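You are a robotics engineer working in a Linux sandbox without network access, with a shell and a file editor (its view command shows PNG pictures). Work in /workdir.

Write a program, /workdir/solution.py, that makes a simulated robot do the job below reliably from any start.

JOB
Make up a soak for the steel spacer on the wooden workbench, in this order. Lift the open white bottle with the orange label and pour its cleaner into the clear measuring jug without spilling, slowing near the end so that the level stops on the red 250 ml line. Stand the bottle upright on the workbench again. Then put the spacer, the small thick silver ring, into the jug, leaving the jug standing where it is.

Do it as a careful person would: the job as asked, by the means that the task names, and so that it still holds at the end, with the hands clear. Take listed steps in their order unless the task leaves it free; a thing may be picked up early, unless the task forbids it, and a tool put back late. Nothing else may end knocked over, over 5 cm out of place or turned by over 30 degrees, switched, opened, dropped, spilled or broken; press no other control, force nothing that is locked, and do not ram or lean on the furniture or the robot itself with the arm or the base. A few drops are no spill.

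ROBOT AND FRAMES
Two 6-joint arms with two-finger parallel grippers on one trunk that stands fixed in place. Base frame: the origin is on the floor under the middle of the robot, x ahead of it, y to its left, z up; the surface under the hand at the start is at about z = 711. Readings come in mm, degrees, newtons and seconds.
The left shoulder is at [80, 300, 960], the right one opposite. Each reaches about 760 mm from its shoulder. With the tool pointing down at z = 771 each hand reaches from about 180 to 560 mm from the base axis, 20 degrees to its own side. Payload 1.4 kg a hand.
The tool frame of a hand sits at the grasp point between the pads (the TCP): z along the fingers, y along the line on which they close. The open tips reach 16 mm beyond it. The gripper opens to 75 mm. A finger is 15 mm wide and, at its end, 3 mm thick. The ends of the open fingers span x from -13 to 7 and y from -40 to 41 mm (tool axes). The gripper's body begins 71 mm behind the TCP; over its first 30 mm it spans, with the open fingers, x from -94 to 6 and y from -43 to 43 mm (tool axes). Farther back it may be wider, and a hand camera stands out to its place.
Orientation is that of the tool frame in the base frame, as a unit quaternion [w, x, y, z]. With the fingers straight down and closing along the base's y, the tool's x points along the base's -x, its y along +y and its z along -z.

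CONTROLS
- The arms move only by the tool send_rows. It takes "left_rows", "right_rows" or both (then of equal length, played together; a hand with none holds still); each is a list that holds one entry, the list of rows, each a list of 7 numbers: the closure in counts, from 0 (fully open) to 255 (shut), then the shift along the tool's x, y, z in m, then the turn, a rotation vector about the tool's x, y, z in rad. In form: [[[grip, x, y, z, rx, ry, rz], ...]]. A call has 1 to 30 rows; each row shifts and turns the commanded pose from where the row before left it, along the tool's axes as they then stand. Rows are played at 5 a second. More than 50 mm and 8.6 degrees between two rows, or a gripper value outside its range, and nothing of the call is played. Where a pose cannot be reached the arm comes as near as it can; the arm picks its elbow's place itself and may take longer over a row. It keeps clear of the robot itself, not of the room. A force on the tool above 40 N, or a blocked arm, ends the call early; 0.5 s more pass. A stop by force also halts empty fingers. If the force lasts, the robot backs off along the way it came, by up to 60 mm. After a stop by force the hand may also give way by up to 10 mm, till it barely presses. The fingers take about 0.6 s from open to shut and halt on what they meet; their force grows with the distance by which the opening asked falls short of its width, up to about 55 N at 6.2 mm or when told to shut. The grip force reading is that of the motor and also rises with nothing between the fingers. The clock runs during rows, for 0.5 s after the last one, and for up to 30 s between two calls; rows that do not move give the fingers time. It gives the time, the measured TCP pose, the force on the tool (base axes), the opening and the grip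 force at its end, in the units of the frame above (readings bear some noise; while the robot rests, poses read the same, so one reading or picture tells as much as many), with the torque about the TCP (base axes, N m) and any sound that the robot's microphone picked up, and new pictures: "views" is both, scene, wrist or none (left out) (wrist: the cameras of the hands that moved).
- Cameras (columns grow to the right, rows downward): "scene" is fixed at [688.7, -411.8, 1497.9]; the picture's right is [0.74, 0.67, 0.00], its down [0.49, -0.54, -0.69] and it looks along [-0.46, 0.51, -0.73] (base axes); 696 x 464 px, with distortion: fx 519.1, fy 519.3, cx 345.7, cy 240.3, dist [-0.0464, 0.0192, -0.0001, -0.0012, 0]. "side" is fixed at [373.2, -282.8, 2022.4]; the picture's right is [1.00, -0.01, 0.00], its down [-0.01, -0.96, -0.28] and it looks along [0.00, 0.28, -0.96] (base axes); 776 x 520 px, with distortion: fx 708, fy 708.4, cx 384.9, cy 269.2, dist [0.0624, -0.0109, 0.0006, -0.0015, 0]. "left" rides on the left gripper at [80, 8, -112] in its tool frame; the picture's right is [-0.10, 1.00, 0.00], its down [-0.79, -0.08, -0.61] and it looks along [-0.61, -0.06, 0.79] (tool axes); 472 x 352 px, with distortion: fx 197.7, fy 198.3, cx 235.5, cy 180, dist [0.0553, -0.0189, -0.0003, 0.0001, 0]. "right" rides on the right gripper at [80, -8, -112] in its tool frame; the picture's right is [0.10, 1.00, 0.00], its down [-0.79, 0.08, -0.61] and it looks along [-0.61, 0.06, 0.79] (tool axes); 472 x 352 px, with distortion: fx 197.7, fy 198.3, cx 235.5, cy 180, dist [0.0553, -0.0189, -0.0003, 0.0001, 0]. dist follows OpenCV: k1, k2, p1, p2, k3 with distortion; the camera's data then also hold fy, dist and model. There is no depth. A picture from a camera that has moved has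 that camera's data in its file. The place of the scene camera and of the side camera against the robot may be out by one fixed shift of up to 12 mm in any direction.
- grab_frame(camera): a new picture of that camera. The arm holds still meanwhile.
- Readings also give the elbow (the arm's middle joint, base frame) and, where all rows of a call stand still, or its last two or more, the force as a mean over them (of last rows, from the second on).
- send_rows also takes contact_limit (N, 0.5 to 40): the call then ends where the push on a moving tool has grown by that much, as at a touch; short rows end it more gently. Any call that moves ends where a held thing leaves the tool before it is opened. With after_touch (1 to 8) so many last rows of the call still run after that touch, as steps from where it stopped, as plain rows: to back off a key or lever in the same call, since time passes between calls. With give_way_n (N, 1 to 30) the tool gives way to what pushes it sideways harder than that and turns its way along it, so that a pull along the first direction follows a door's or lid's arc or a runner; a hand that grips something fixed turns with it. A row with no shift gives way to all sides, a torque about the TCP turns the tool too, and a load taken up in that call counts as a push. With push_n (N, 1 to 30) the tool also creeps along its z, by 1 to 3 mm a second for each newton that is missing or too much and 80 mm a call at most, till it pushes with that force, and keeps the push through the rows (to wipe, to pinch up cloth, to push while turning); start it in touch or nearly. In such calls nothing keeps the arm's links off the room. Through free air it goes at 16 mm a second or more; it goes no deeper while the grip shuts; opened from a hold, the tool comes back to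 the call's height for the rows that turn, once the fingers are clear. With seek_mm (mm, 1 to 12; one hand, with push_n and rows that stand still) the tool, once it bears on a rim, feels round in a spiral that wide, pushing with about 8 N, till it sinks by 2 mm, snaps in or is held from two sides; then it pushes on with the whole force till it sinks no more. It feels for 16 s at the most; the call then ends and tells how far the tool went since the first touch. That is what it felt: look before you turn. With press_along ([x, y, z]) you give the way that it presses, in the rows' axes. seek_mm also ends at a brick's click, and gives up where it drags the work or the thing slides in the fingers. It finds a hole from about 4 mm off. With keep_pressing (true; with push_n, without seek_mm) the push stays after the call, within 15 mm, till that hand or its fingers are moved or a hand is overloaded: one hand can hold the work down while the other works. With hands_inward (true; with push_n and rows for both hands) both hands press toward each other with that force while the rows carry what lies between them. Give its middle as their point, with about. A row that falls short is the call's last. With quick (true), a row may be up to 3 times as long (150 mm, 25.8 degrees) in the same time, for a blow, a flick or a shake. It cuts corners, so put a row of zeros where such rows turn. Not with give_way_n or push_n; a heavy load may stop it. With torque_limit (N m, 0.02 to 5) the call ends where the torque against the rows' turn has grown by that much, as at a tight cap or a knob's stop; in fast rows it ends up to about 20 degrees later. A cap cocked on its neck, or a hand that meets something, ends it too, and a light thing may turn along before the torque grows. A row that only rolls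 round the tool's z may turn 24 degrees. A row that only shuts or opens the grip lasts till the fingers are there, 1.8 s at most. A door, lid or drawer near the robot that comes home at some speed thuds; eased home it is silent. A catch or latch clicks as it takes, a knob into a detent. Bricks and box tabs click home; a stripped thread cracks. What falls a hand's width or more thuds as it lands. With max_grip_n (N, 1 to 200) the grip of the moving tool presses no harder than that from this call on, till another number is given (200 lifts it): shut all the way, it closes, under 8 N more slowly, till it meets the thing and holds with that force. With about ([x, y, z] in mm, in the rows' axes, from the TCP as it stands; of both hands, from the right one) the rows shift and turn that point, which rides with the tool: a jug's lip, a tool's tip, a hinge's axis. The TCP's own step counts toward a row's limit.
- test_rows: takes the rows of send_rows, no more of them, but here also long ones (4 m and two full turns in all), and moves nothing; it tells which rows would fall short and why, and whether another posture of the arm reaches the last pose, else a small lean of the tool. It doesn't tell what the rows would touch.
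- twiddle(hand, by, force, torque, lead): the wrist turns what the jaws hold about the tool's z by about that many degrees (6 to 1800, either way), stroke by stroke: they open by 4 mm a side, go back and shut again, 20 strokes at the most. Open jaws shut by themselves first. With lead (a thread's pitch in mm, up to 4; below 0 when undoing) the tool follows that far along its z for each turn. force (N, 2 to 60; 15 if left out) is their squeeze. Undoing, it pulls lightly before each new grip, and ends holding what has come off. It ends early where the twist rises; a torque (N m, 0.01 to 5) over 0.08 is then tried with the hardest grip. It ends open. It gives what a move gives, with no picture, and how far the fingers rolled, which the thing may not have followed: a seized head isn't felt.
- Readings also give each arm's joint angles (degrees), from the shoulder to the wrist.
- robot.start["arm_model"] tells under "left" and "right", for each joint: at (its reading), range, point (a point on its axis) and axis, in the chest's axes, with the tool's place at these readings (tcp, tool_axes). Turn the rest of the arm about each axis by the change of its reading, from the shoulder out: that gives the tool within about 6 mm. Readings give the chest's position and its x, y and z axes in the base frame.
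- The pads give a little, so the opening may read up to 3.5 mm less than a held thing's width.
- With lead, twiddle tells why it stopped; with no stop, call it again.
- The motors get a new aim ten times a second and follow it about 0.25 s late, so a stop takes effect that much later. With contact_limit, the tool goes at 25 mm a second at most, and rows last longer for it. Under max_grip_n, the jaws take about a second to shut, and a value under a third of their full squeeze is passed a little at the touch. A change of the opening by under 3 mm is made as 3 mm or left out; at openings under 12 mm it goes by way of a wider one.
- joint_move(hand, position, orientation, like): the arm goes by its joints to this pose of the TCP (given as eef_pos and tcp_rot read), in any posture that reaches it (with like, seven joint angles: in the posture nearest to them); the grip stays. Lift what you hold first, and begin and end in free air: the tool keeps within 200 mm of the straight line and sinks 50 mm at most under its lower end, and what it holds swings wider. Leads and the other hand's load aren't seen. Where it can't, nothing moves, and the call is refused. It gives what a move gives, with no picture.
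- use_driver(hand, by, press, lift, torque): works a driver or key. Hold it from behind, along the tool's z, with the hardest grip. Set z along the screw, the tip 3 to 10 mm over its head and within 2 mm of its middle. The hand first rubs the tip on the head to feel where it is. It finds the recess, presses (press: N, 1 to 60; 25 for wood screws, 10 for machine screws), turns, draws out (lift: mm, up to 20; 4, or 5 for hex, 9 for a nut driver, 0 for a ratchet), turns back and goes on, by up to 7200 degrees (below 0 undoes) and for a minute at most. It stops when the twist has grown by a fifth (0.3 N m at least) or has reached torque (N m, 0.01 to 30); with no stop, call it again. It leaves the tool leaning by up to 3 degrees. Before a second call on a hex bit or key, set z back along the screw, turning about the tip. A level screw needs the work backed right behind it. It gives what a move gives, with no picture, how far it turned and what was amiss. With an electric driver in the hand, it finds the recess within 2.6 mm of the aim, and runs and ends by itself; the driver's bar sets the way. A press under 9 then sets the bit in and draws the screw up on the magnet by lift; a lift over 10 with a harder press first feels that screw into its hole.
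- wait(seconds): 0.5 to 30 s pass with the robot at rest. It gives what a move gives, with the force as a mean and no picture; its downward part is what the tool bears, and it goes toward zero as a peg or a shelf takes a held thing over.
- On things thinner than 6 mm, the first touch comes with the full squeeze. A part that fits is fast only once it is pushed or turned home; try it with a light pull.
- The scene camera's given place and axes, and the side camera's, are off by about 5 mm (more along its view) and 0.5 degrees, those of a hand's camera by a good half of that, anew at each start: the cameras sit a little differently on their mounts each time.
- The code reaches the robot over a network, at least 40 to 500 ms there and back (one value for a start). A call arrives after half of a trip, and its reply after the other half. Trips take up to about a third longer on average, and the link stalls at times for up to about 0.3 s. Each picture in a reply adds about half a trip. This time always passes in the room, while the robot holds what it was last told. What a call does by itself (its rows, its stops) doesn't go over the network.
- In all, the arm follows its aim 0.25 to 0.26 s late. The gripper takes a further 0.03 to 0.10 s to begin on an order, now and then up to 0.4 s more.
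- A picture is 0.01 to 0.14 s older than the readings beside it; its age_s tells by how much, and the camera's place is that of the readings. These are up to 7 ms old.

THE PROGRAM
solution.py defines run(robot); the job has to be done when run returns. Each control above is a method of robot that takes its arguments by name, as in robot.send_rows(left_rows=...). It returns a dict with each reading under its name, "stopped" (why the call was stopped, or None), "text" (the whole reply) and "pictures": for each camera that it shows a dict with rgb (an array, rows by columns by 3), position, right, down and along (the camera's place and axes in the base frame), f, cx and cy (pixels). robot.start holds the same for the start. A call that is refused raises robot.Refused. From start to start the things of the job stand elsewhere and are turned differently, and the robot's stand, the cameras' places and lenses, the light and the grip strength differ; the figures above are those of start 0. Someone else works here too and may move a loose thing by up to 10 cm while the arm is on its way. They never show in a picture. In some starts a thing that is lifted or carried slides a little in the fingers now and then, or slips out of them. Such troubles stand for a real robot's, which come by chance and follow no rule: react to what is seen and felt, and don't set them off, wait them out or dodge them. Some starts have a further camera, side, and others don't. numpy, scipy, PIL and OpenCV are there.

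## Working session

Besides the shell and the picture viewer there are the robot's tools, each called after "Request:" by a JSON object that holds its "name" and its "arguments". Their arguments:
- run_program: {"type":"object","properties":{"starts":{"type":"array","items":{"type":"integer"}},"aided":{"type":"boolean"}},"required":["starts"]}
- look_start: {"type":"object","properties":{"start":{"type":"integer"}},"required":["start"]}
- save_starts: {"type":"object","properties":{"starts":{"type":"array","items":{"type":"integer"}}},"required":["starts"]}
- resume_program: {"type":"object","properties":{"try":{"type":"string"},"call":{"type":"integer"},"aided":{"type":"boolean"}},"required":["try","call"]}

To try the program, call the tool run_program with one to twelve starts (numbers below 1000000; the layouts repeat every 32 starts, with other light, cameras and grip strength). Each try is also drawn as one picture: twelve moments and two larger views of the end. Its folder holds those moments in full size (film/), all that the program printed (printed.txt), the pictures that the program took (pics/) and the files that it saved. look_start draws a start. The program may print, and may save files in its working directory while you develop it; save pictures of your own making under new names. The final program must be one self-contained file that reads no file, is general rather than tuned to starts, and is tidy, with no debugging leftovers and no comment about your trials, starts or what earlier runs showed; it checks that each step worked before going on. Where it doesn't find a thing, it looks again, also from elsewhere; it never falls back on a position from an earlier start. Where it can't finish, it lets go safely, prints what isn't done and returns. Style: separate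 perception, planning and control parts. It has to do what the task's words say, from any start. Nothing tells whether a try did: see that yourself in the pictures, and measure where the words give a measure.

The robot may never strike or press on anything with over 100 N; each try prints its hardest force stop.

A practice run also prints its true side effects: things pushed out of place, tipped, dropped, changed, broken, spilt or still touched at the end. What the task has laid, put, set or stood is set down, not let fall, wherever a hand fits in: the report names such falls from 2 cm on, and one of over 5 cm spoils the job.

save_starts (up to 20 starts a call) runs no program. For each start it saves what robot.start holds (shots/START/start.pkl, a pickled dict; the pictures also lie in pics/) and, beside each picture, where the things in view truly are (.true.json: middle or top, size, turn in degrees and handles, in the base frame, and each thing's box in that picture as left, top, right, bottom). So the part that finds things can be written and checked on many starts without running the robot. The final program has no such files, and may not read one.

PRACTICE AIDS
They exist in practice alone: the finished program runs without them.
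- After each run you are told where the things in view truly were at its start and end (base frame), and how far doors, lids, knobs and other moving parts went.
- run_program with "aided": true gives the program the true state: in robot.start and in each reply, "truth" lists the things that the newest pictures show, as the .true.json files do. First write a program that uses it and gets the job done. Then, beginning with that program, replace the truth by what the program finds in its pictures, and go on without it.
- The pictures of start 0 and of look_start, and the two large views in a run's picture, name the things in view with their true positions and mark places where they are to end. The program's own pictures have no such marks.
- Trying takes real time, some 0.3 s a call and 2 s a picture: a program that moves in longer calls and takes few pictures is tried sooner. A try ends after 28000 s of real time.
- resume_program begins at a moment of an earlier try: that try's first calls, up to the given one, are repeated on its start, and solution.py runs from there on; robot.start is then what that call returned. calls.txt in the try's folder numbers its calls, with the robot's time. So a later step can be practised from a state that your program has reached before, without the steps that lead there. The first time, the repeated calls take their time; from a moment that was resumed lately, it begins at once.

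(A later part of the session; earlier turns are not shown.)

```bash
cd /workdir; ls; ls dev dev/src; wc -l dev/src/*.py solution.py; cat dev/build.sh; cat dev/src/shim.py 2>/dev/null || cat dev/shim.py
```

```text
dev
pics
runs
shots
solution.py
start0
v
dev:
build.sh
calib.py
common.py
data.py
dry.py
e1.py
e2.py
e3.py
e4.py
e5.py
exp.py
fills.pkl
fitshape.py
jugavg.py
kin.py
mk.sh
pl.py
reach.py
sh.npy
shim.py
src
st.py
t1.py
t10.py
t11.py
t12.py
t13.py
t14.py
t15.py
t16.py
t17.py
t18.py
t19.py
t2.py
t20.py
t21.py
t22.py
t23.py
t24.py
t25.py
t26.py
t27.py
t28.py
t29.py
t3.py
t30.py
t31.py
t32.py
t33.py
t34.py
t35.py
t36.py
t4.py
t5.py
t6.py
t7.py
t8.py
t9.py
tl.py
vexp.py
vg.py
vheld.py
vis0.py
vlook.py
vpour.py
x_roll.py

dev/src:
a_geo.py
b_see.py
c_plan.py
d_arm.py
e_job.py
   163 dev/src/a_geo.py
   719 dev/src/b_see.py
   226 dev/src/c_plan.py
   161 dev/src/d_arm.py
   373 dev/src/e_job.py
  1663 solution.py
  3305 total
#!/bin/bash
cd /workdir/dev; cat src/a_geo.py src/b_see.py src/c_plan.py src/d_arm.py src/e_job.py shim.py > ../solution.py; python -c "import ast;ast.parse(open('../solution.py').read())"

# ---- dev shim ----
import pickle, traceback, time
np.set_printoptions(precision=1,suppress=True,linewidth=200)
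class Rec:
    def __init__(s,r): s.r=r;s.start=r.start;s.Refused=r.Refused;s.log=[('start',{},s.strip(r.start))];s.truth={}; s.upd(r.start)
    def upd(s,rep):
        for t in rep.get('truth') or []: s.truth[t['name']]=t
    def strip(s,rep): return {k:v for k,v in rep.items() if k not in('pictures','arm_model')}
    def __getattr__(s,n):
        def f(**kw):
            rep=getattr(s.r,n)(**kw);s.log.append((n,kw,s.strip(rep)));s.upd(rep);return rep
        return f
REC=[None];NOTES=[]
def note(*a): NOTES.append((len(REC[0].log)-1,)+a)
_run=run
def run(robot):
    r=REC[0]=Rec(robot)
    try: _run(r)
    except Exception: traceback.print_exc()
    pickle.dump((r.log,NOTES),open('log.pkl','wb'))
```

```bash
cd /workdir; cat dev/src/e_job.py
```

```text
class Eyes:
    """Takes pictures with the robot's own parts masked, and finds things in them."""

    def __init__(self, link, arms):
        self.link, self.arms = link, arms
        self.first = {arm.side: (link.readings["pictures"][arm.side], arm.pose) for arm in arms}
        self.mounts = {camera: np.eye(4) for camera in ["left", "right"] + link.fixed_cameras}
        self.last_seen, self.trust = {}, {}

    def calibrate_hands(self):
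        for arm in self.arms:
            frames, tools = zip(self.first[arm.side], (self.link.frame(arm.side), arm.pose))
            self.mounts[arm.side] = calibrate_mount([Picture(frame, False) for frame in frames], tools, arm.opening)

    def align_fixed(self, pictures, things):
        """Shift the fixed cameras so that they agree on where these things stand."""
        for camera, picture in zip(self.link.fixed_cameras, pictures):
            fits = [refine_on_bench(picture, shape, pose) for shape, pose in things]
            weights = np.array([quality for _, quality in fits]) ** 2
            offset = weights @ [(pose - seen)[:3, 3] for (_, pose), (seen, _) in zip(things, fits)] / (weights.sum() + 0.02)
            self.mounts[camera] = self.mounts[camera] @ shift(*offset @ picture.pose[:3, :3])

    def picture(self, camera):
        picture = Picture(self.link.frame(camera), camera in self.link.fixed_cameras)
        picture.pose = picture.pose @ self.mounts[camera]
        for arm in self.arms:
            own = [apply(arm.pose, block) for block in Fingers(arm.opening).blocks()]
            for block in own if arm.side == camera else arm.chain.blocks(arm.pose, arm.opening):
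                picture.hide(block)
        return picture

    def overview(self):
        return [self.picture(camera) for camera in self.link.fixed_cameras]

    def find(self, shape, pictures, free_arms):
        """A thing's pose on the bench; where it does not stand out, the free hands look too, from pose to pose."""
        overview, pictures, maps = pictures, list(pictures), []
        for index in range(5):
            maps += [BenchSearch.scores(picture, shape) for picture in pictures[len(maps):]]
            pose, _, sure = BenchSearch.best(pictures, shape, maps)
            if sure or index == 4:
                break
            for arm in free_arms:
                arm.travel(look_pose(arm.chain, index))
                pictures.append(self.picture(arm.side))
                arm.travel(look_pose(arm.chain))
        note("find", shape.NAME, pose, sure, index)
        if pose is None:
            raise Trouble(f"the {shape.NAME} is nowhere to be seen")
        self.trust[shape.NAME] = self.trust.get(shape.NAME, 1.0) if sure else 1.0
        self.last_seen[shape.NAME] = overview, apply(pose, shape.hull(30 if shape.NAME == JUG.NAME else None))
        return pose

    def confirm(self, shape):
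        """See that a thing still stands where it was last found; gives the new pictures."""
        earlier, points = self.last_seen[shape.NAME]
        pictures = self.overview()
        shares = [bared(before, after, points) for before, after in zip(earlier, pictures)]
        note("bared", shape.NAME, *shares)
        if max(shares) > 0.07:
            raise Trouble(f"the {shape.NAME} was moved")
        return pictures

    def close_look(self, arm, shape, guess, mm=4, degrees=1.5):
        """A thing's pose as the arm's readings place it. If it is surely found again, a fainter match will do then."""
        picture = self.picture(arm.side)
        pose, quality = locate(picture, shape, guess, mm, degrees)
        note("look", shape.NAME, picture.pose, pose, quality, guess, getattr(shape, "pool", None) and shape.pool.level)
        if quality * self.trust[shape.NAME] < shape.least_match or tilt_of(pose) > 11:
            self.trust[shape.NAME] *= 1.3
            raise Trouble(f"the {shape.NAME} is not where it was")
        return pose


class HeldBottle:
    """The bottle in a hand, steered by its pose as the fixed cameras see it."""
    WIDTHS = 54.0, 66.0

    def __init__(self, arm, eyes, stand, as_read):
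        self.arm, self.eyes, self.stand = arm, eyes, stand
        self.in_hand = inv(arm.pose) @ as_read
        self.misreading = self.upright_misreading = as_read @ inv(stand)
        self.path, self.tilt = None, 0.0
        arm.weight_at = apply(self.in_hand, np.array([0, 0, 75.0]))

    @property
    def pose(self):
        return inv(self.misreading) @ self.arm.pose @ self.in_hand

    def tool_for(self, pose):
        return self.misreading @ pose @ inv(self.in_hand)

    def move(self, *poses, **options):
        self.arm.move(*map(self.tool_for, poses), **options)

    def observe(self):
        pictures = self.eyes.overview()
        pose, quality = locate_held(pictures, self.pose)
        note("held", pose, quality, self.pose, [p.pose for p in pictures])
        return pose if quality > 0.25 else self.pose

    def bring_to(self, goal, within=0.0, **pace):
        """See where the bottle truly is and bring it to a pose, unless its lip is within so many mm of there."""
        for _ in range(3):
            pose = self.observe()
            miss = norm((pose @ PourPath.LIP - goal @ PourPath.LIP)[:3, 3])
            if miss > within:
                self.misreading = self.arm.pose @ self.in_hand @ inv(pose)
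                self.arm.place(self.tool_for(goal), rounds=2, within=3, **pace)
            if miss < max(within, 10):
                break

    def lift(self, path):
        if self.path is None:
            self.move(shift(z=12) @ self.stand, weight=6.0, speed=15)
        self.move(path.at(0), speed=60)
        self.path, self.stand = path, path.stand
        self.arm.weigh()

    def tip(self, tilt, lowest=PourPath.OVER_CLUTTER, **options):
        try:
            self.move(*self.path.between(self.tilt, tilt, lowest), **options)
            self.tilt = tilt
        except Trouble:
            self.tilt = tilt_of(self.pose)
            raise

    def right_itself(self, lowest):
        """Go back along the path until the bottle hangs upright over its stand."""
        if self.tilt > PourPath.AIM_TILT:
            self.tip(max(self.tilt - 14, PourPath.AIM_TILT), lowest, spin=25)
        self.tip(0.0, lowest, speed=70, spin=15)
        self.misreading = self.upright_misreading

    def put_down(self):
        if self.path:
            self.right_itself(PourPath.OVER_CLUTTER)
            self.arm.weigh()
            self.bring_to(shift(z=40) @ self.stand)
            self.move(shift(z=10) @ self.stand, speed=30)
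            self.arm.touch_down(60)
        self.arm.withdraw()


class Job:
    """Does the next step that is due, and looks afresh whenever one goes wrong."""
    PATIENCE = 12
    NECK_WIDTHS, SPACER_WIDTHS = (29.0, 44.0), (15.0, 39.0)

    def __init__(self, robot):
        self.link = Link(robot)
        self.left, self.right = Arm(self.link, "left"), Arm(self.link, "right")
        self.eyes = Eyes(self.link, (self.left, self.right))
        self.jug_shape = JUG
        self.jug = self.bottle = self.bottle_home = self.held = self.spacer_rest = self.trail = None
        self.due = ["pour the cleaner up to the 250 ml line", "stand the bottle on the bench", "put the spacer into the jug"]

    def run(self):
        steps, troubles = [self.get_ready, self.pour_cleaner, self.stand_bottle, self.add_spacer], 0
        while steps and troubles < self.PATIENCE:
            try:
                steps[0]()
                steps.pop(0)
            except Trouble as trouble:
                troubles += 1
                note("trouble", str(trouble))
                print(f"Starting the step again: {trouble}.")
        if steps:
            self.give_up()
            print("Not done: " + "; ".join(self.due[-len(steps):]) + ".")

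    def give_up(self):
        for action in (self.put_bottle_down, self.put_spacer_back, self.clear_hands):
            try:
                action()
            except Trouble as trouble:
                print(f"While letting go: {trouble}.")

    def clear_hands(self):
        """Take the hands that hold nothing out of the way; gives those."""
        if self.held and not self.right.holds(HeldBottle.WIDTHS):
            self.held = None
        busy = {self.right: self.held, self.left: self.left.holds(self.SPACER_WIDTHS)}
        free = [arm for arm in busy if not busy[arm]]
        for arm in free:
            arm.withdraw()
        return free

    def approach(self, arm, shape, pose, way, height=SAFE_HEIGHT):
        """Take the hand along poses in a thing's frame, with a look before each move; gives the thing's pose."""
        arm.travel(reachable(arm.chain, pose @ way[0], 40), height)
        for index, target in enumerate(way[1:]):
            self.eyes.confirm(shape)
            pose = self.eyes.close_look(arm, shape, pose, *((12, 3) if index == 0 else ()))
            arm.place(pose @ target)
            arm.way_out = inv(target) @ way[1] if index else None
        self.eyes.confirm(shape)
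        return pose

    def get_ready(self):
        self.clear_hands()
        self.eyes.calibrate_hands()

    # ---- the cleaner

    def take_bottle(self):
        for _ in range(4):
            free, pictures = self.clear_hands(), self.eyes.overview()
            self.jug = self.eyes.find(self.jug_shape, pictures, free)
            self.bottle = self.eyes.find(BOTTLE, pictures, free)
            self.eyes.align_fixed(pictures, [(self.jug_shape, self.jug), (BOTTLE, self.bottle)])
            if self.bottle_home is None or norm(self.bottle[:3, 3] - self.bottle_home) > 40:
                self.bottle_home = self.bottle[:3, 3]
            stand, angle = plan_bottle_grip(self.right.chain, self.bottle, self.jug)
            note("plan", heading(stand[:, 0]), angle)
            if not angle:
                return self.grip_bottle(stand)
            self.turn_bottle(stand, angle)
        raise Trouble("the bottle does not turn its flat sides to the fingers")

    def turn_bottle(self, stand, angle):
        """Turn the bottle on the bench by its neck, so that its flat sides suit the hand."""
        arm = self.right
        way = plan_neck_approach(arm.chain, stand, angle)
        bottle = self.approach(arm, BOTTLE, stand, way)
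        arm.way_out = inv(way[-1]) @ way[0]
        arm.grip(arm.SHUT, force=25)
        note("neck", arm.opening)
        if not arm.holds(self.NECK_WIDTHS):
            raise Trouble("the fingers missed the bottle's neck")
        arm.move(*plan_neck_turn(bottle, way[-1], angle), spin=20)

    def grip_bottle(self, stand):
        arm = self.right
        as_read = self.approach(arm, BOTTLE, stand, body_approach())
        arm.grip(arm.SHUT)
        note("body", arm.opening)
        if not arm.holds(HeldBottle.WIDTHS):
            raise Trouble("the fingers missed the bottle")
        self.held = HeldBottle(arm, self.eyes, stand, as_read)

    def watch_jug(self):
        """Rest the left hand where its camera sees the jug's side; gives a gauge for that view."""
        arm, shape = self.left, self.jug_shape
        self.jug = self.eyes.find(shape, self.eyes.overview(), [arm])
        over, beside = plan_watch(arm.chain, self.jug)
        arm.travel(reachable(arm.chain, self.jug @ over, 40))
        self.eyes.confirm(shape)
        as_read = self.approach(arm, shape, self.jug, [beside, beside], height=BENCH)
        return Gauge(self.eyes.picture(arm.side), self.eyes.close_look(arm, shape, as_read), shape)

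    def pour_cleaner(self):
        if self.held and self.held.path and self.right.holds(HeldBottle.WIDTHS):
            self.held.right_itself(PourPath.OVER_JUG)
        self.clear_hands()
        if not self.held:
            self.take_bottle()
        held = self.held
        gauge = self.watch_jug()
        path = PourPath(self.right.chain, plan_stand(held.stand, self.bottle_home, self.jug), self.jug)
        held.lift(path)
        note("weight", self.right.weight)
        held.tip(path.AIM_TILT, speed=70, spin=12)
        self.right.weigh()
        held.bring_to(path.at(path.AIM_TILT))
        volume = self.fill(gauge)
        print(f"The jug holds {volume:.0f} ml.")
        if volume > Dosing.TARGET + 3 * Dosing.SLACK:
            print("Not done: the level did not stop on the line.")

    def fill(self, gauge):
        """Pour, tip back and read the calm level, until it stands on the line; gives the volume."""
        held, dosing = self.held, Dosing()
        for _ in range(6):
            self.dose(gauge, dosing)
            beyond_flow = tilt_of(held.pose) - (dosing.flowed_at or 0)
            held.tip(held.tilt - 14, spin=25)
            self.link.wait(2.0)
            volume = np.median([self.read_level(gauge) for _ in range(3)])
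            note("volume", volume)
            if volume > Dosing.TARGET - Dosing.SLACK:
                return volume
            if dosing.flowed_at is None:
                break
            held.tip(held.tilt + 14 - beyond_flow - 2.5, spin=8)
            dosing.restart()
        raise Trouble("the level stays under the line")

    def read_level(self, gauge):
        for _ in range(3):
            picture = self.eyes.picture(self.left.side)
            if gauge.jug_moved(picture):
                raise Trouble("the jug was moved")
            volume = gauge.read(picture)
            if volume is not None:
                self.jug_shape = Jug(gauge.pool, volume)
                return volume
        raise Trouble("the level cannot be read")

    def dose(self, gauge, dosing):
        """Tip the bottle step by step until the jug is about to hold enough, or the stream stalls."""
        arm, held = self.right, self.held
        aimed_at = held.tilt
        while held.tilt < PourPath.MOST_TILT:
            volume, tilt = self.read_level(gauge), tilt_of(held.pose)
            poured = volume - (dosing.volumes[-1] if dosing.volumes else volume)
            dosing.record(self.link.readings["clock"], tilt, volume)
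            note("pour", self.link.readings["clock"], held.tilt, tilt, volume / 32, gauge.pool and gauge.pool.level, volume, dosing.flow)
            if dosing.enough or dosing.stalled(tilt):
                return
            if dosing.flowed_at is None and abs(poured) < 0.5 and held.tilt > aimed_at + 18:
                aimed_at = held.tilt
                held.bring_to(held.path.at(held.tilt), within=14, speed=25, spin=5)
            else:
                held.tip(held.tilt + dosing.step(held.tilt), spin=8, lead=arm.lead, weight=arm.weight - 0.0098 * poured)
        raise Trouble("the bottle gives no more")

    def put_bottle_down(self):
        if self.held and self.right.holds(HeldBottle.WIDTHS):
            self.held.put_down()
        self.held = None

    def stand_bottle(self):
        self.put_bottle_down()
        free = self.clear_hands()
        self.bottle = self.eyes.find(BOTTLE, self.eyes.overview(), free)

    # ---- the spacer

    def take_spacer(self, pictures, free):
        arm, shape = self.left, SPACER
        if self.trail:
            shape, pictures = self.trail.on_bench(pictures, self.jug) or SPACER, self.trail.news(pictures)
        spacer = self.eyes.find(shape, pictures, free)
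        arm.closure = arm.closure_for(SPACER_OPENING)
        self.approach(arm, shape, spacer, plan_spacer_approach(arm.chain, spacer, self.jug, self.bottle))
        self.trail = self.trail or SpacerTrail(pictures, self.jug, spacer)
        arm.grip(arm.SHUT)
        note("spacer", arm.opening)
        self.spacer_rest, arm.way_out = arm.goal, None
        arm.move(shift(z=50) @ arm.goal, speed=60)
        if not arm.holds(self.SPACER_WIDTHS):
            raise Trouble("the fingers missed the spacer")

    def put_spacer_back(self):
        if self.left.holds(self.SPACER_WIDTHS):
            self.left.travel(shift(z=20) @ self.spacer_rest)
            self.left.touch_down(50)
            self.left.grip(0)

    def add_spacer(self):
        arm = self.left
        free = self.clear_hands()
        arm.travel(look_pose(arm.chain))
        pictures = self.eyes.overview()
        self.jug = self.eyes.find(self.jug_shape, pictures, free)
        if arm in free:
            if self.trail and self.trail.in_jug(pictures, self.jug):
                return
            self.take_spacer(pictures, free)
        self.approach(arm, self.jug_shape, self.jug, plan_release(arm.chain, self.jug), BENCH + 215)
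        if not arm.holds(self.SPACER_WIDTHS):
            raise Trouble("the spacer left the fingers")
        arm.withdraw(play=7)
        pictures = self.eyes.confirm(self.jug_shape)
        if not self.trail.in_jug(pictures, self.jug) and self.trail.on_bench(pictures, self.jug):
            raise Trouble("the spacer missed the jug")


def run(robot):
    Job(robot).run()
```

```bash
cd /workdir; cat dev/src/a_geo.py; sed -n 1,330p dev/src/b_see.py
```

```text
"""Pour 250 ml of cleaner into the jug, stand the bottle up again and put the spacer into the jug.

Lengths are in mm, angles in degrees and poses are 4 x 4 matrices in the robot's base frame.
The file has four parts: geometry, perception, planning and control.
"""
from copy import copy

import cv2
import numpy as np
from numpy.linalg import inv, norm
from scipy.spatial.transform import Rotation


class Trouble(Exception):
    """A step could not be done."""


# ======================================================================================
# Geometry and arm kinematics
# ======================================================================================

def shift(x=0.0, y=0.0, z=0.0):
    pose = np.eye(4)
    pose[:3, 3] = x, y, z
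    return pose


def turn(x=0.0, y=0.0, z=0.0):
    """Rotation by the rotation vector (x, y, z)."""
    pose = np.eye(4)
    pose[:3, :3] = cv2.Rodrigues(np.radians([x, y, z]))[0]
    return pose


def turn_each(vectors):
    poses = np.tile(np.eye(4), (len(vectors), 1, 1))
    poses[:, :3, :3] = Rotation.from_rotvec(vectors, degrees=True).as_matrix()
    return poses


def twist(v):
    return shift(*v[:3]) @ turn(*v[3:])


def untwist(pose):
    return np.r_[pose[:3, 3], np.degrees(Rotation.from_matrix(pose[:3, :3]).as_rotvec())]


def apply(pose, points):
    return points @ pose[:3, :3].T + pose[:3, 3]


def apply_each(poses, points):
    return points @ poses[:, :3, :3].swapaxes(1, 2) + poses[:, None, :3, 3]


def box(low, high):
    return np.array([[x, y, z] for x in (low[0], high[0]) for y in (low[1], high[1]) for z in (low[2], high[2])], float)


def unit(v):
    return v / (norm(v, axis=-1, keepdims=True) + 1e-9)


def heading(v):
    return float(np.degrees(np.arctan2(v[1], v[0])))


def wrap(angle, period=360.0):
    return (angle + period / 2) % period - period / 2


def tilt_of(pose):
    return float(np.degrees(np.arccos(np.clip(pose[2, 2], -1, 1))))


def tool_pose(position, azimuth, pitch):
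    """The fingers head along azimuth, point pitch below level and close along a level line."""
    return shift(*position) @ turn(z=azimuth) @ turn(y=pitch + 90)


def blend(a, b, share):
    step = untwist(inv(a) @ b)
    return a @ twist(step * share)


def distance(a, b):
    """Shift and turn between two poses."""
    step = untwist(inv(a) @ b)
    return norm(step[:3]), norm(step[3:])


class Chain:
    """Kinematics of one arm: base turn, three parallel hinges, wrist yaw and wrist roll."""
    UPPER, FORE, WRIST, HAND, HAND_OFFSET, SHOULDER_OFFSET, ELBOW_BEND = 264.0, 252.3, 74.0, 166.0, 44.3, 20.0, -13.76
    LOW = np.array([-140, -80, 10, -80, -80, -110])
    HIGH = np.array([140, 110, 168, 80, 80, 110])

    def __init__(self, side):
        self.base = np.array([60.0, 300.0 if side == "left" else -300.0, 960.0])

    def radial(self, point):
        return heading(np.asarray(point)[:2] - self.base[:2])

    def joints(self, pose):
        """Joint angles for a tool pose; NaN where it is out of reach."""
        x_axis, z_axis = pose[:3, 0], pose[:3, 2]
        wrist = pose[:3, 3] - self.HAND * z_axis - self.HAND_OFFSET * x_axis - self.base
        swing = np.arctan2(wrist[1], wrist[0])
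        out = np.array([np.cos(swing), np.sin(swing), 0])
        yaw = np.arcsin(np.clip(z_axis @ [-out[1], out[0], 0], -1, 1))
        slope = np.arctan2(z_axis @ out, z_axis[2]) % (2 * np.pi)
        r = np.hypot(*wrist[:2]) - self.SHOULDER_OFFSET - self.WRIST * np.sin(slope)
        z = wrist[2] - self.WRIST * np.cos(slope)
        cos_elbow = (r * r + z * z - self.UPPER ** 2 - self.FORE ** 2) / (2 * self.UPPER * self.FORE)
        if abs(cos_elbow) >= 1:
            return np.full(6, np.nan)
        bend = np.arccos(cos_elbow)
        shoulder = np.arctan2(r, z) - np.arctan2(self.FORE * np.sin(bend), self.UPPER + self.FORE * cos_elbow)
        elbow = bend - np.radians(self.ELBOW_BEND)
        unrolled = np.cos(slope) * out - [0, 0, np.sin(slope)]
        roll = np.arctan2(x_axis @ np.cross(z_axis, unrolled), x_axis @ unrolled)
        return np.degrees([swing, shoulder, elbow, slope - shoulder - elbow, yaw, roll])

    def frames(self, q):
        """The frame of each joint, and last that of the tool."""
        steps = [shift(*self.base) @ turn(z=q[0]),
                 shift(x=self.SHOULDER_OFFSET) @ turn(y=q[1]),
                 shift(z=self.UPPER) @ turn(y=q[2] + self.ELBOW_BEND),
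                 shift(z=self.FORE) @ turn(y=q[3] - self.ELBOW_BEND),
                 shift(z=self.WRIST) @ turn(x=-q[4]),
                 turn(z=q[5]),
                 shift(self.HAND_OFFSET, 0, self.HAND)]
        frames = steps[:1]
        for step in steps[1:]:
            frames.append(frames[-1] @ step)
        return frames

    def margin(self, pose):
        """How far the nearest joint stays from its limit."""
        q = self.joints(pose)
        return -99.0 if np.isnan(q[0]) else float(np.minimum(q - self.LOW, self.HIGH - q).min())

    @staticmethod
    def hand_blocks(opening):
        """The corners of blocks that hold the hand's body, its camera and its fingers, in the tool frame."""
        half = opening / 2
        fingers = [np.r_[box([-8, side * half, 16], [7, side * (half + 4), 0]),
                         box([-70, side * half, -55], [7, side * (half + 26), -55])] for side in (-1, 1)]
        return [box([-95, -45, -115], [8, 45, -68]), box([0, -22, -130], [98, 22, -95])] + fingers

    def blocks(self, pose, opening):
        """The corners of blocks that hold the whole arm."""
        frames = self.frames(self.joints(pose))
        links = [apply(frames[i], box([-48, -42, -40], [48, 42, length + 35]))
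                 for i, length in ((1, self.UPPER), (2, self.FORE), (3, self.WRIST), (4, 30))]
        return links + [apply(pose, corners) for corners in self.hand_blocks(opening)]

    def weight_torques(self, q, point):
        """Joint torques (N m) from a weight of one newton that hangs at a point."""
        axes = [(0, 0, 1), (0, 1, 0), (0, 1, 0), (0, 1, 0), (-1, 0, 0), (0, 0, 1)]
        return np.array([(f[:3, :3] @ a) @ np.cross(point - f[:3, 3], [0, 0, -1e-3])
                         for f, a in zip(self.frames(q), axes)])

# ======================================================================================
# Perception
# ======================================================================================

BENCH = 711.0
RED, GREEN, BLUE, WARM, GREY, WHITE, ORANGE, CLEAR = range(8)


def ramp(value, low, high):
    return np.clip((value - low) / (high - low), 0, 1)


def level_off(value, half):
    value = np.maximum(value, 0)
    return value / (value + half)


def without_specks(mask):
    return cv2.morphologyEx(mask.astype(np.uint8), cv2.MORPH_OPEN, np.ones((2, 2))) > 0


def colour_step(a, b):
    step = a[..., :3] - b[..., :3]
    return np.sqrt((step * step).sum(-1)) - 0.025


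def light_step(a, b):
    return (a[..., GREEN] - b[..., GREEN]) / (a[..., GREEN] + b[..., GREEN] + 0.3)


def coolness(a):
    return ramp(a[..., WARM], 0.22, 0.08)


def woodiness(a):
    return ramp(abs(a[..., WARM] - 0.5), 0.3, 0.2) * ramp(a[..., GREEN], 0.25, 0.4)


# Each kind of edge: its contrast from the inner and outer colour, and how well these colours suit it.
EDGE_KINDS = {
    "white": (lambda i, o: level_off(colour_step(i, o), 0.12),
              lambda i, o: np.maximum(i[..., WHITE], i[..., ORANGE] * (1 - o[..., WHITE]))),
    "label": (lambda i, o: level_off(i[..., WARM] - o[..., WARM], 0.2),
              lambda i, o: o[..., WHITE] * (0.3 + 0.7 * i[..., ORANGE])),
    "hole": (lambda i, o: level_off(light_step(o, i), 0.08), lambda i, o: o[..., WHITE] * (1 - i[..., ORANGE])),
    "grey": (lambda i, o: level_off(colour_step(i, o), 0.12), lambda i, o: i[..., GREY]),
    "face": (lambda i, o: level_off(i[..., BLUE] - o[..., BLUE], 0.12), lambda i, o: i[..., WHITE]),
    "shade": (lambda i, o: level_off(light_step(o, i), 0.08), lambda i, o: 1 - o[..., GREY]),
    "tread": (lambda i, o: level_off(o[..., WARM] - i[..., WARM], 0.1),
              lambda i, o: ramp(i[..., WARM], 0.45, 0.3) * woodiness(o)),
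    "glass": (lambda i, o: level_off(o[..., WARM] - i[..., WARM], 0.04),
              lambda i, o: ramp(i[..., WARM], 0.15, 0.25) * (1 - o[..., ORANGE])),
    "dark": (lambda i, o: level_off(o[..., GREEN] - i[..., GREEN], 0.15), lambda i, o: ramp(light_step(o, i), 0.1, 0.3)),
    "pool": (lambda i, o: level_off(o[..., RED] - i[..., RED], 0.1), lambda i, o: coolness(i) * (1 - coolness(o))),
    "waterline": (lambda i, o: level_off(o[..., RED] - i[..., RED], 0.06),
                  lambda i, o: ramp(i[..., WARM], 0.0, -0.15) * coolness(o)),
}


class Picture:
    """A camera picture with its lens model and colour maps that are balanced on the bench's wood."""
    WOOD = np.array([1.0, 0.81, 0.58])

    def __init__(self, data, fixed):
        self.fixed = fixed
        u, _, vt = np.linalg.svd(np.stack([data["right"], data["down"], data["along"]], 1))
        self.pose = shift(*data["position"])
        self.pose[:3, :3] = u @ vt
        self.focal = np.array([data["f"], data.get("fy", data["f"])])
        self.centre = np.array([data["cx"], data["cy"]])
        self.distortion = np.array(data.get("dist", np.zeros(5)))
        self.rgb = np.asarray(data["rgb"])
        self.size = np.array(self.rgb.shape[1::-1])
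        self.maps = self._colour_maps()

    def _colour_maps(self):
        rgb = cv2.GaussianBlur(self.rgb.astype(np.float32), (0, 0), 0.6)
        sample = rgb[::4, ::4].reshape(-1, 3) + 1
        logs = np.log(sample)
        warm, tint = logs[:, 0] - logs[:, 2], logs[:, 0] - logs[:, 1]
        wood = sample[(warm > 0.5) & (warm < 1.25) & (tint > 0.2 * warm) & (tint < 0.55 * warm) & (sample[:, 0] > 60)]
        rgb *= self.WOOD / (np.median(wood, 0) if len(wood) > 100 else 180 * self.WOOD)
        warm = np.log((rgb[..., RED] + 0.06) / (rgb[..., BLUE] + 0.06))
        grey = ramp(abs(warm - 0.03), 0.42, 0.24)
        white = grey * ramp(rgb[..., GREEN], 0.25, 0.45)
        clear = np.pad(np.ones(np.array(warm.shape) - 4, np.float32), 2)
        return np.dstack([rgb, warm, grey, white, ramp(warm, 0.65, 0.9), clear]).astype(np.float32)

    def project(self, points):
        """Pixels of points that are given in the camera's frame."""
        depth = np.maximum(points[..., 2], 5)
        x, y = np.clip(points[..., 0] / depth, -2, 2), np.clip(points[..., 1] / depth, -2, 2)
        k1, k2, p1, p2, k3 = self.distortion
        r = np.minimum(x * x + y * y, 2.6)
        gain = 1 + r * (k1 + r * (k2 + r * k3))
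        return np.stack([x * gain + 2 * p1 * x * y + p2 * (r + 2 * x * x),
                         y * gain + 2 * p2 * x * y + p1 * (r + 2 * y * y)], -1) * self.focal + self.centre

    def nearest(self, pixels):
        column, row = np.moveaxis(np.clip(pixels + 0.5, 0, self.size - 1).astype(np.int32), -1, 0)
        return self.maps[row, column]

    def between(self, pixels):
        pixels = pixels.astype(np.float32)
        return cv2.remap(self.maps, pixels, None, cv2.INTER_LINEAR, borderMode=cv2.BORDER_REPLICATE)

    def patch(self, points, margin=0):
        """The pixels within the outline of these points (base frame)."""
        points, covered = apply(inv(self.pose), points), np.zeros(self.maps.shape[:2], np.uint8)
        if points[:, 2].min() > 20:
            corners = cv2.convexHull(self.project(points).round().astype(np.int32))
            cv2.polylines(cv2.fillConvexPoly(covered, corners, 1), [corners], True, 1, max(2 * margin, 1))
        return covered > 0

    def hide(self, points):
        """Mark a part of the robot, given by points."""
        self.maps[self.patch(points, margin=2), CLEAR] = 0

    def news(self, earlier, points):
        """A copy that shows bare wood wherever nothing has changed since an earlier picture, except round the points."""
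        change = cv2.blur(abs(self.maps - earlier.maps)[..., [GREEN, WARM]].sum(-1), (3, 3))
        kept = (cv2.dilate(change, np.ones((13, 13))) > 0.25) | self.patch(points, margin=6)
        picture = copy(self)
        picture.maps = np.where(kept[..., None], self.maps, np.r_[self.WOOD, 0.5, 0, 0, 0, 1].astype(np.float32))
        return picture

    def outline(self, edges, seen):
        """Pixels and outward normals of edges whose frame lies at `seen` in the camera's frame."""
        points = apply(seen, edges.points)
        pixels = self.project(points)
        along = unit(self.project(points + 0.2 * edges.tangents @ seen[:3, :3].T) - pixels)
        normals = along[:, ::-1] * [1, -1]
        outward = self.project(points + 0.2 * edges.outward @ seen[:3, :3].T) - pixels
        return pixels, normals * np.sign((normals * outward).sum(-1, keepdims=True))

    def find_edges(self, edges, seen, reach):
        """Search along each normal; gives the found pixels, normals, strengths and which are in view."""
        pixels, normals = self.outline(edges, seen)
        steps = np.arange(-reach - 2.5, reach + 2.6, 0.5)
        colours = self.between(pixels[:, None] + normals[:, None] * steps[:, None])
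        steps = steps[5:-5]
        contrast, suits = np.zeros((2, len(pixels), len(steps)))
        for kind, rows in edges.kinds():
            c = colours[rows]
            contrast[rows] = EDGE_KINDS[kind][0](c[:, 3:-7], c[:, 7:-3])
            suits[rows] = EDGE_KINDS[kind][1](c[:, :-10], c[:, 10:])
        clear = (colours[:, :-10, CLEAR] > 0.9) & (colours[:, 10:, CLEAR] > 0.9)
        left, middle, right = contrast[:, :-2], contrast[:, 1:-1], contrast[:, 2:]
        strength = middle * (suits * clear)[:, 1:-1] * (middle >= left) * (middle >= right)
        best = np.arange(len(pixels)), (strength * np.exp(-(steps[1:-1] / reach) ** 2)).argmax(1)
        fine = 0.25 * (left - right)[best] / np.minimum((left - 2 * middle + right)[best], -1e-6)
        found = pixels + normals * (steps[1:-1][best[1]] + np.clip(fine, -0.25, 0.25))[:, None]
        return found, normals, strength[best], clear[:, len(steps) // 2]


class Edges:
    """Points on a thing's visible edges, each with a tangent, an outward direction and a kind."""

    def __init__(self, *parts):
        self.points, self.tangents, self.outward = (
            np.concatenate([np.broadcast_to(part[i], part[0].shape) for part in parts]).astype(float) for i in range(3))
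        self.kind = np.concatenate([np.broadcast_to(part[3], len(part[0])) for part in parts])

    def moved(self, pose):
        turned = (vectors @ pose[:3, :3].T for vectors in (self.tangents, self.outward))
        return Edges((apply(pose, self.points), *turned, self.kind))

    def kinds(self):
        return [(kind, self.kind == kind) for kind in np.unique(self.kind)]


class Loft:
    """An upright body, given by the half axes a and b of its rounded sections at heights z."""
    ROUND = True

    def __init__(self, z, a, b=None, squareness=2.0):
        self.z, self.a, self.b = np.array(z, float), a, a if b is None else b
        self.squareness = np.broadcast_to(squareness, len(z))

    def variants(self):
        """The looks that the thing may have in one and the same pose."""
        return [self]

    def section(self, z):
        return [np.interp(z, self.z, values) for values in (self.a, self.b, self.squareness)]

    def surface(self, z, angle):
        z, angle = np.broadcast_arrays(z, np.radians(angle))
        a, b, power = self.section(z)
        cos, sin = np.cos(angle), np.sin(angle)
        radius = (abs(cos) ** power + abs(sin) ** power) ** (-1 / power)
        return np.stack([a * radius * cos, b * radius * sin, z], -1)

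    def hull(self, top=None):
        """Points all over the side, up to a height."""
        return self.surface(np.linspace(self.z[0], top or self.z[-1], 30)[:, None], np.arange(0, 360, 15)).reshape(-1, 3)

    def directions(self, z, angle):
        """Unit vectors round the body, up along it and out of it."""
        around = unit(self.surface(z, angle + 1) - self.surface(z, angle - 1))
        up = unit(self.surface(z + 1, angle) - self.surface(z - 1, angle))
        return around, up, unit(np.cross(around, up))

    def covers(self, points, eye):
        """Whether the line of sight through each point passes through the body."""
        span = max(self.z[-1], 2 * max(self.a))
        line = points[:, None] + unit(points - eye)[:, None] * (span * np.linspace(-1, 1, 41) ** 3)[:, None]
        a, b, power = self.section(line[..., 2])
        inside = abs(line[..., 0] / a) ** power + abs(line[..., 1] / b) ** power < 1
        return (inside & (line[..., 2] > self.z[0]) & (line[..., 2] < self.z[-1])).any(1)

    def flanks(self, eye, kind, step):
        """Where the side turns away from the eye."""
        z, angle = np.meshgrid(np.arange(self.z[0] + step / 2, self.z[-1], step), np.linspace(0, 360, 49), indexing="ij")
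        facing = ((self.surface(z, angle) - eye) * self.directions(z, angle)[2]).sum(-1)
        grid, crossings = np.stack([z, angle], -1), []
        for a, b in ((np.s_[:, :-1], np.s_[:, 1:]), (np.s_[:-1], np.s_[1:])):
            change = facing[a] * facing[b] < 0
            share = facing[a][change] / (facing[a] - facing[b])[change]
            crossings.append(grid[a][change] + share[:, None] * (grid[b] - grid[a])[change])
        z, angle = np.concatenate(crossings).T
        points, out = self.surface(z, angle), self.directions(z, angle)[2]
        free = ~self.covers(points + 1.5 * out, eye)
        return points[free], unit(np.cross(out, points - eye))[free], out[free], kind

    def ring(self, eye, z, kind, count, inner_kind=None):
        """A section's edge: of `kind` where it is the outline, else of `inner_kind` or left out."""
        angle = np.arange(count) * 360 / count
        points, around = self.surface(z, angle), self.directions(z, angle)[0]
        out = unit(np.cross(around, points - eye))
        middle = [0, 0, self.z.mean() if inner_kind is None else z]
        out *= np.sign((out * (points - middle)).sum(-1, keepdims=True))
        kinds = np.where(self.covers(points + 1.5 * out, eye), inner_kind or "", kind)
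        keep = kinds != ""
        return points[keep], around[keep], out[keep], kinds[keep]


class Bottle(Loft):
    """The bottle: x is its long axis, and its front label faces either way along y."""
    NAME, TOP, ROUND = "bottle", 233.5, False
    least_match = 0.2

    def __init__(self, front=-90):
        self.labels = ((front, 58.4, 22.5, 145), (-front, 51.6, 24, 127))
        super().__init__([0, 3, 8, 20, 154, 164, 174, 184, 194, 204, 214, 222, 228, self.TOP],
                         [46.5, 48.5, 50, 50, 50, 48.3, 43.6, 37.6, 31.6, 25.4, 19.3, 16.8, 16.5, 16.5],
                         [27.5, 29.8, 31, 31, 31, 30.2, 27.5, 24, 22.9, 22.3, 19, 16.9, 16.5, 16.5],
                         [2.55] * 6 + [2.5, 2.42, 2.32, 2.23, 2.13, 2.06, 2, 2])

    def variants(self):
        return [Bottle(-90), Bottle(90)]

    def edges(self, eye, detail=1.0):
        parts = [self.flanks(eye, "white", 4 / detail), self.ring(eye, 0, "white", int(36 * detail))]
        if eye[2] > self.TOP + 10:
            parts.append(self.ring(eye, self.TOP, "grey", int(36 * detail), "hole"))
        else:
            parts.append(self.ring(eye, self.TOP, "white", int(36 * detail)))
        across, upward = np.linspace(-0.9, 0.9, int(12 * detail)), np.linspace(0.03, 0.97, int(20 * detail))
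        for middle, half, low, high in self.labels:
            for sign in (-1, 1):
                for z, angle, level in ((high if sign > 0 else low, middle + half * across, True),
                                        (low + (high - low) * upward, middle + half * sign, False)):
                    points = self.surface(z, angle)
                    around, up, out = self.directions(z, angle)
                    shown = (out * unit(eye - points)).sum(-1) > 0.35
                    tangent, outward = (around, up) if level else (up, around)
                    parts.append((points[shown], tangent[shown], sign * outward[shown], "label"))
        return Edges(*parts)

    def patches(self, eye):
        near = heading(eye) + np.array([-45, 0, 45])
        core = Loft([0, 160, 205], [28, 28, 21])
        return [(core.surface(np.arange(40, 190, 20.0)[:, None], near).reshape(-1, 3),
                 lambda c: ramp(np.maximum(c[..., WHITE], c[..., ORANGE]).mean(1), 0.3, 0.8)),
                (core.surface(0, np.arange(0, 360, 30)) * 2.5, lambda c: ramp(woodiness(c).mean(1), 0.1, 0.35))]


class Pool(Loft):
    """The liquid in the jug, up to a level above the bench."""
    FLOOR, RADIUS, FLARE = 4.0, 48.0, 0.078

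    def __init__(self, level):
        self.level = level
        super().__init__([self.FLOOR, level], [self.RADIUS, self.RADIUS + self.FLARE * (level - self.FLOOR)])

    def outline(self, eye, detail):
        return [self.flanks(eye, "pool", min(2.0 / detail, (self.level - self.FLOOR) / 2)),
                self.ring(eye, self.FLOOR, "pool", int(120 * detail)), self.ring(eye, self.level, "pool", int(80 * detail))]

    def waterline(self, eye, detail):
        near = heading(eye) + np.linspace(-65, 65, int(50 * detail))
        return self.surface(self.level, near), self.directions(self.level, near)[0], [0, 0, 1], "waterline"

    def edges(self, eye, detail=1.0):
        return Edges(*self.outline(eye, detail), self.waterline(eye, detail))

    @property
    def volume(self):
        low, high = self.a
        return np.pi * (self.level - self.FLOOR) * (low * low + low * high + high * high) / 3000


class Surface(Pool):
    """The top of a pool alone."""

    def outline(self, eye, detail):
        return [self.ring(eye, self.level, "pool", int(80 * detail))]


class Jug(Loft):
    """The jug without its handle: empty, with a puddle of so many ml or with a pool in it."""
    NAME, TOP, HANDLE_REACH = "jug", 145.0, 101.0

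    def __init__(self, pool=None, puddle=0.0):
        self.pool, self.puddle, self.least_match = pool, puddle, 0.15 if pool else 0.08
        super().__init__([0, self.TOP], [47.5, 59.5])

    def edges(self, eye, detail=1.0):
        foot = self.pool.outline(eye, detail / 2) if self.pool else [self.ring(eye, 1, "glass", int(60 * detail), "glass")]
        return Edges(self.flanks(eye, "glass", 5 / detail), self.ring(eye, self.TOP, "glass", int(60 * detail)), *foot)

    def patches(self, eye):
        def bare_floor(c):
            return np.max([ramp(abs(c[..., WARM] - 0.33), 0.2, 0.1) * ramp(c[..., GREEN], 0.3, 0.45),
                           0.7 * ramp(c[..., BLUE], 0.85, 1.0), ramp(c[..., WARM], 0.3, 0.2) * (self.puddle > 2)], 0)

        angle = np.arange(0, 360, 30)
        middle = self.surface(self.pool.level / 2 if self.pool else 3, angle) * [0.6, 0.6, 1]
```

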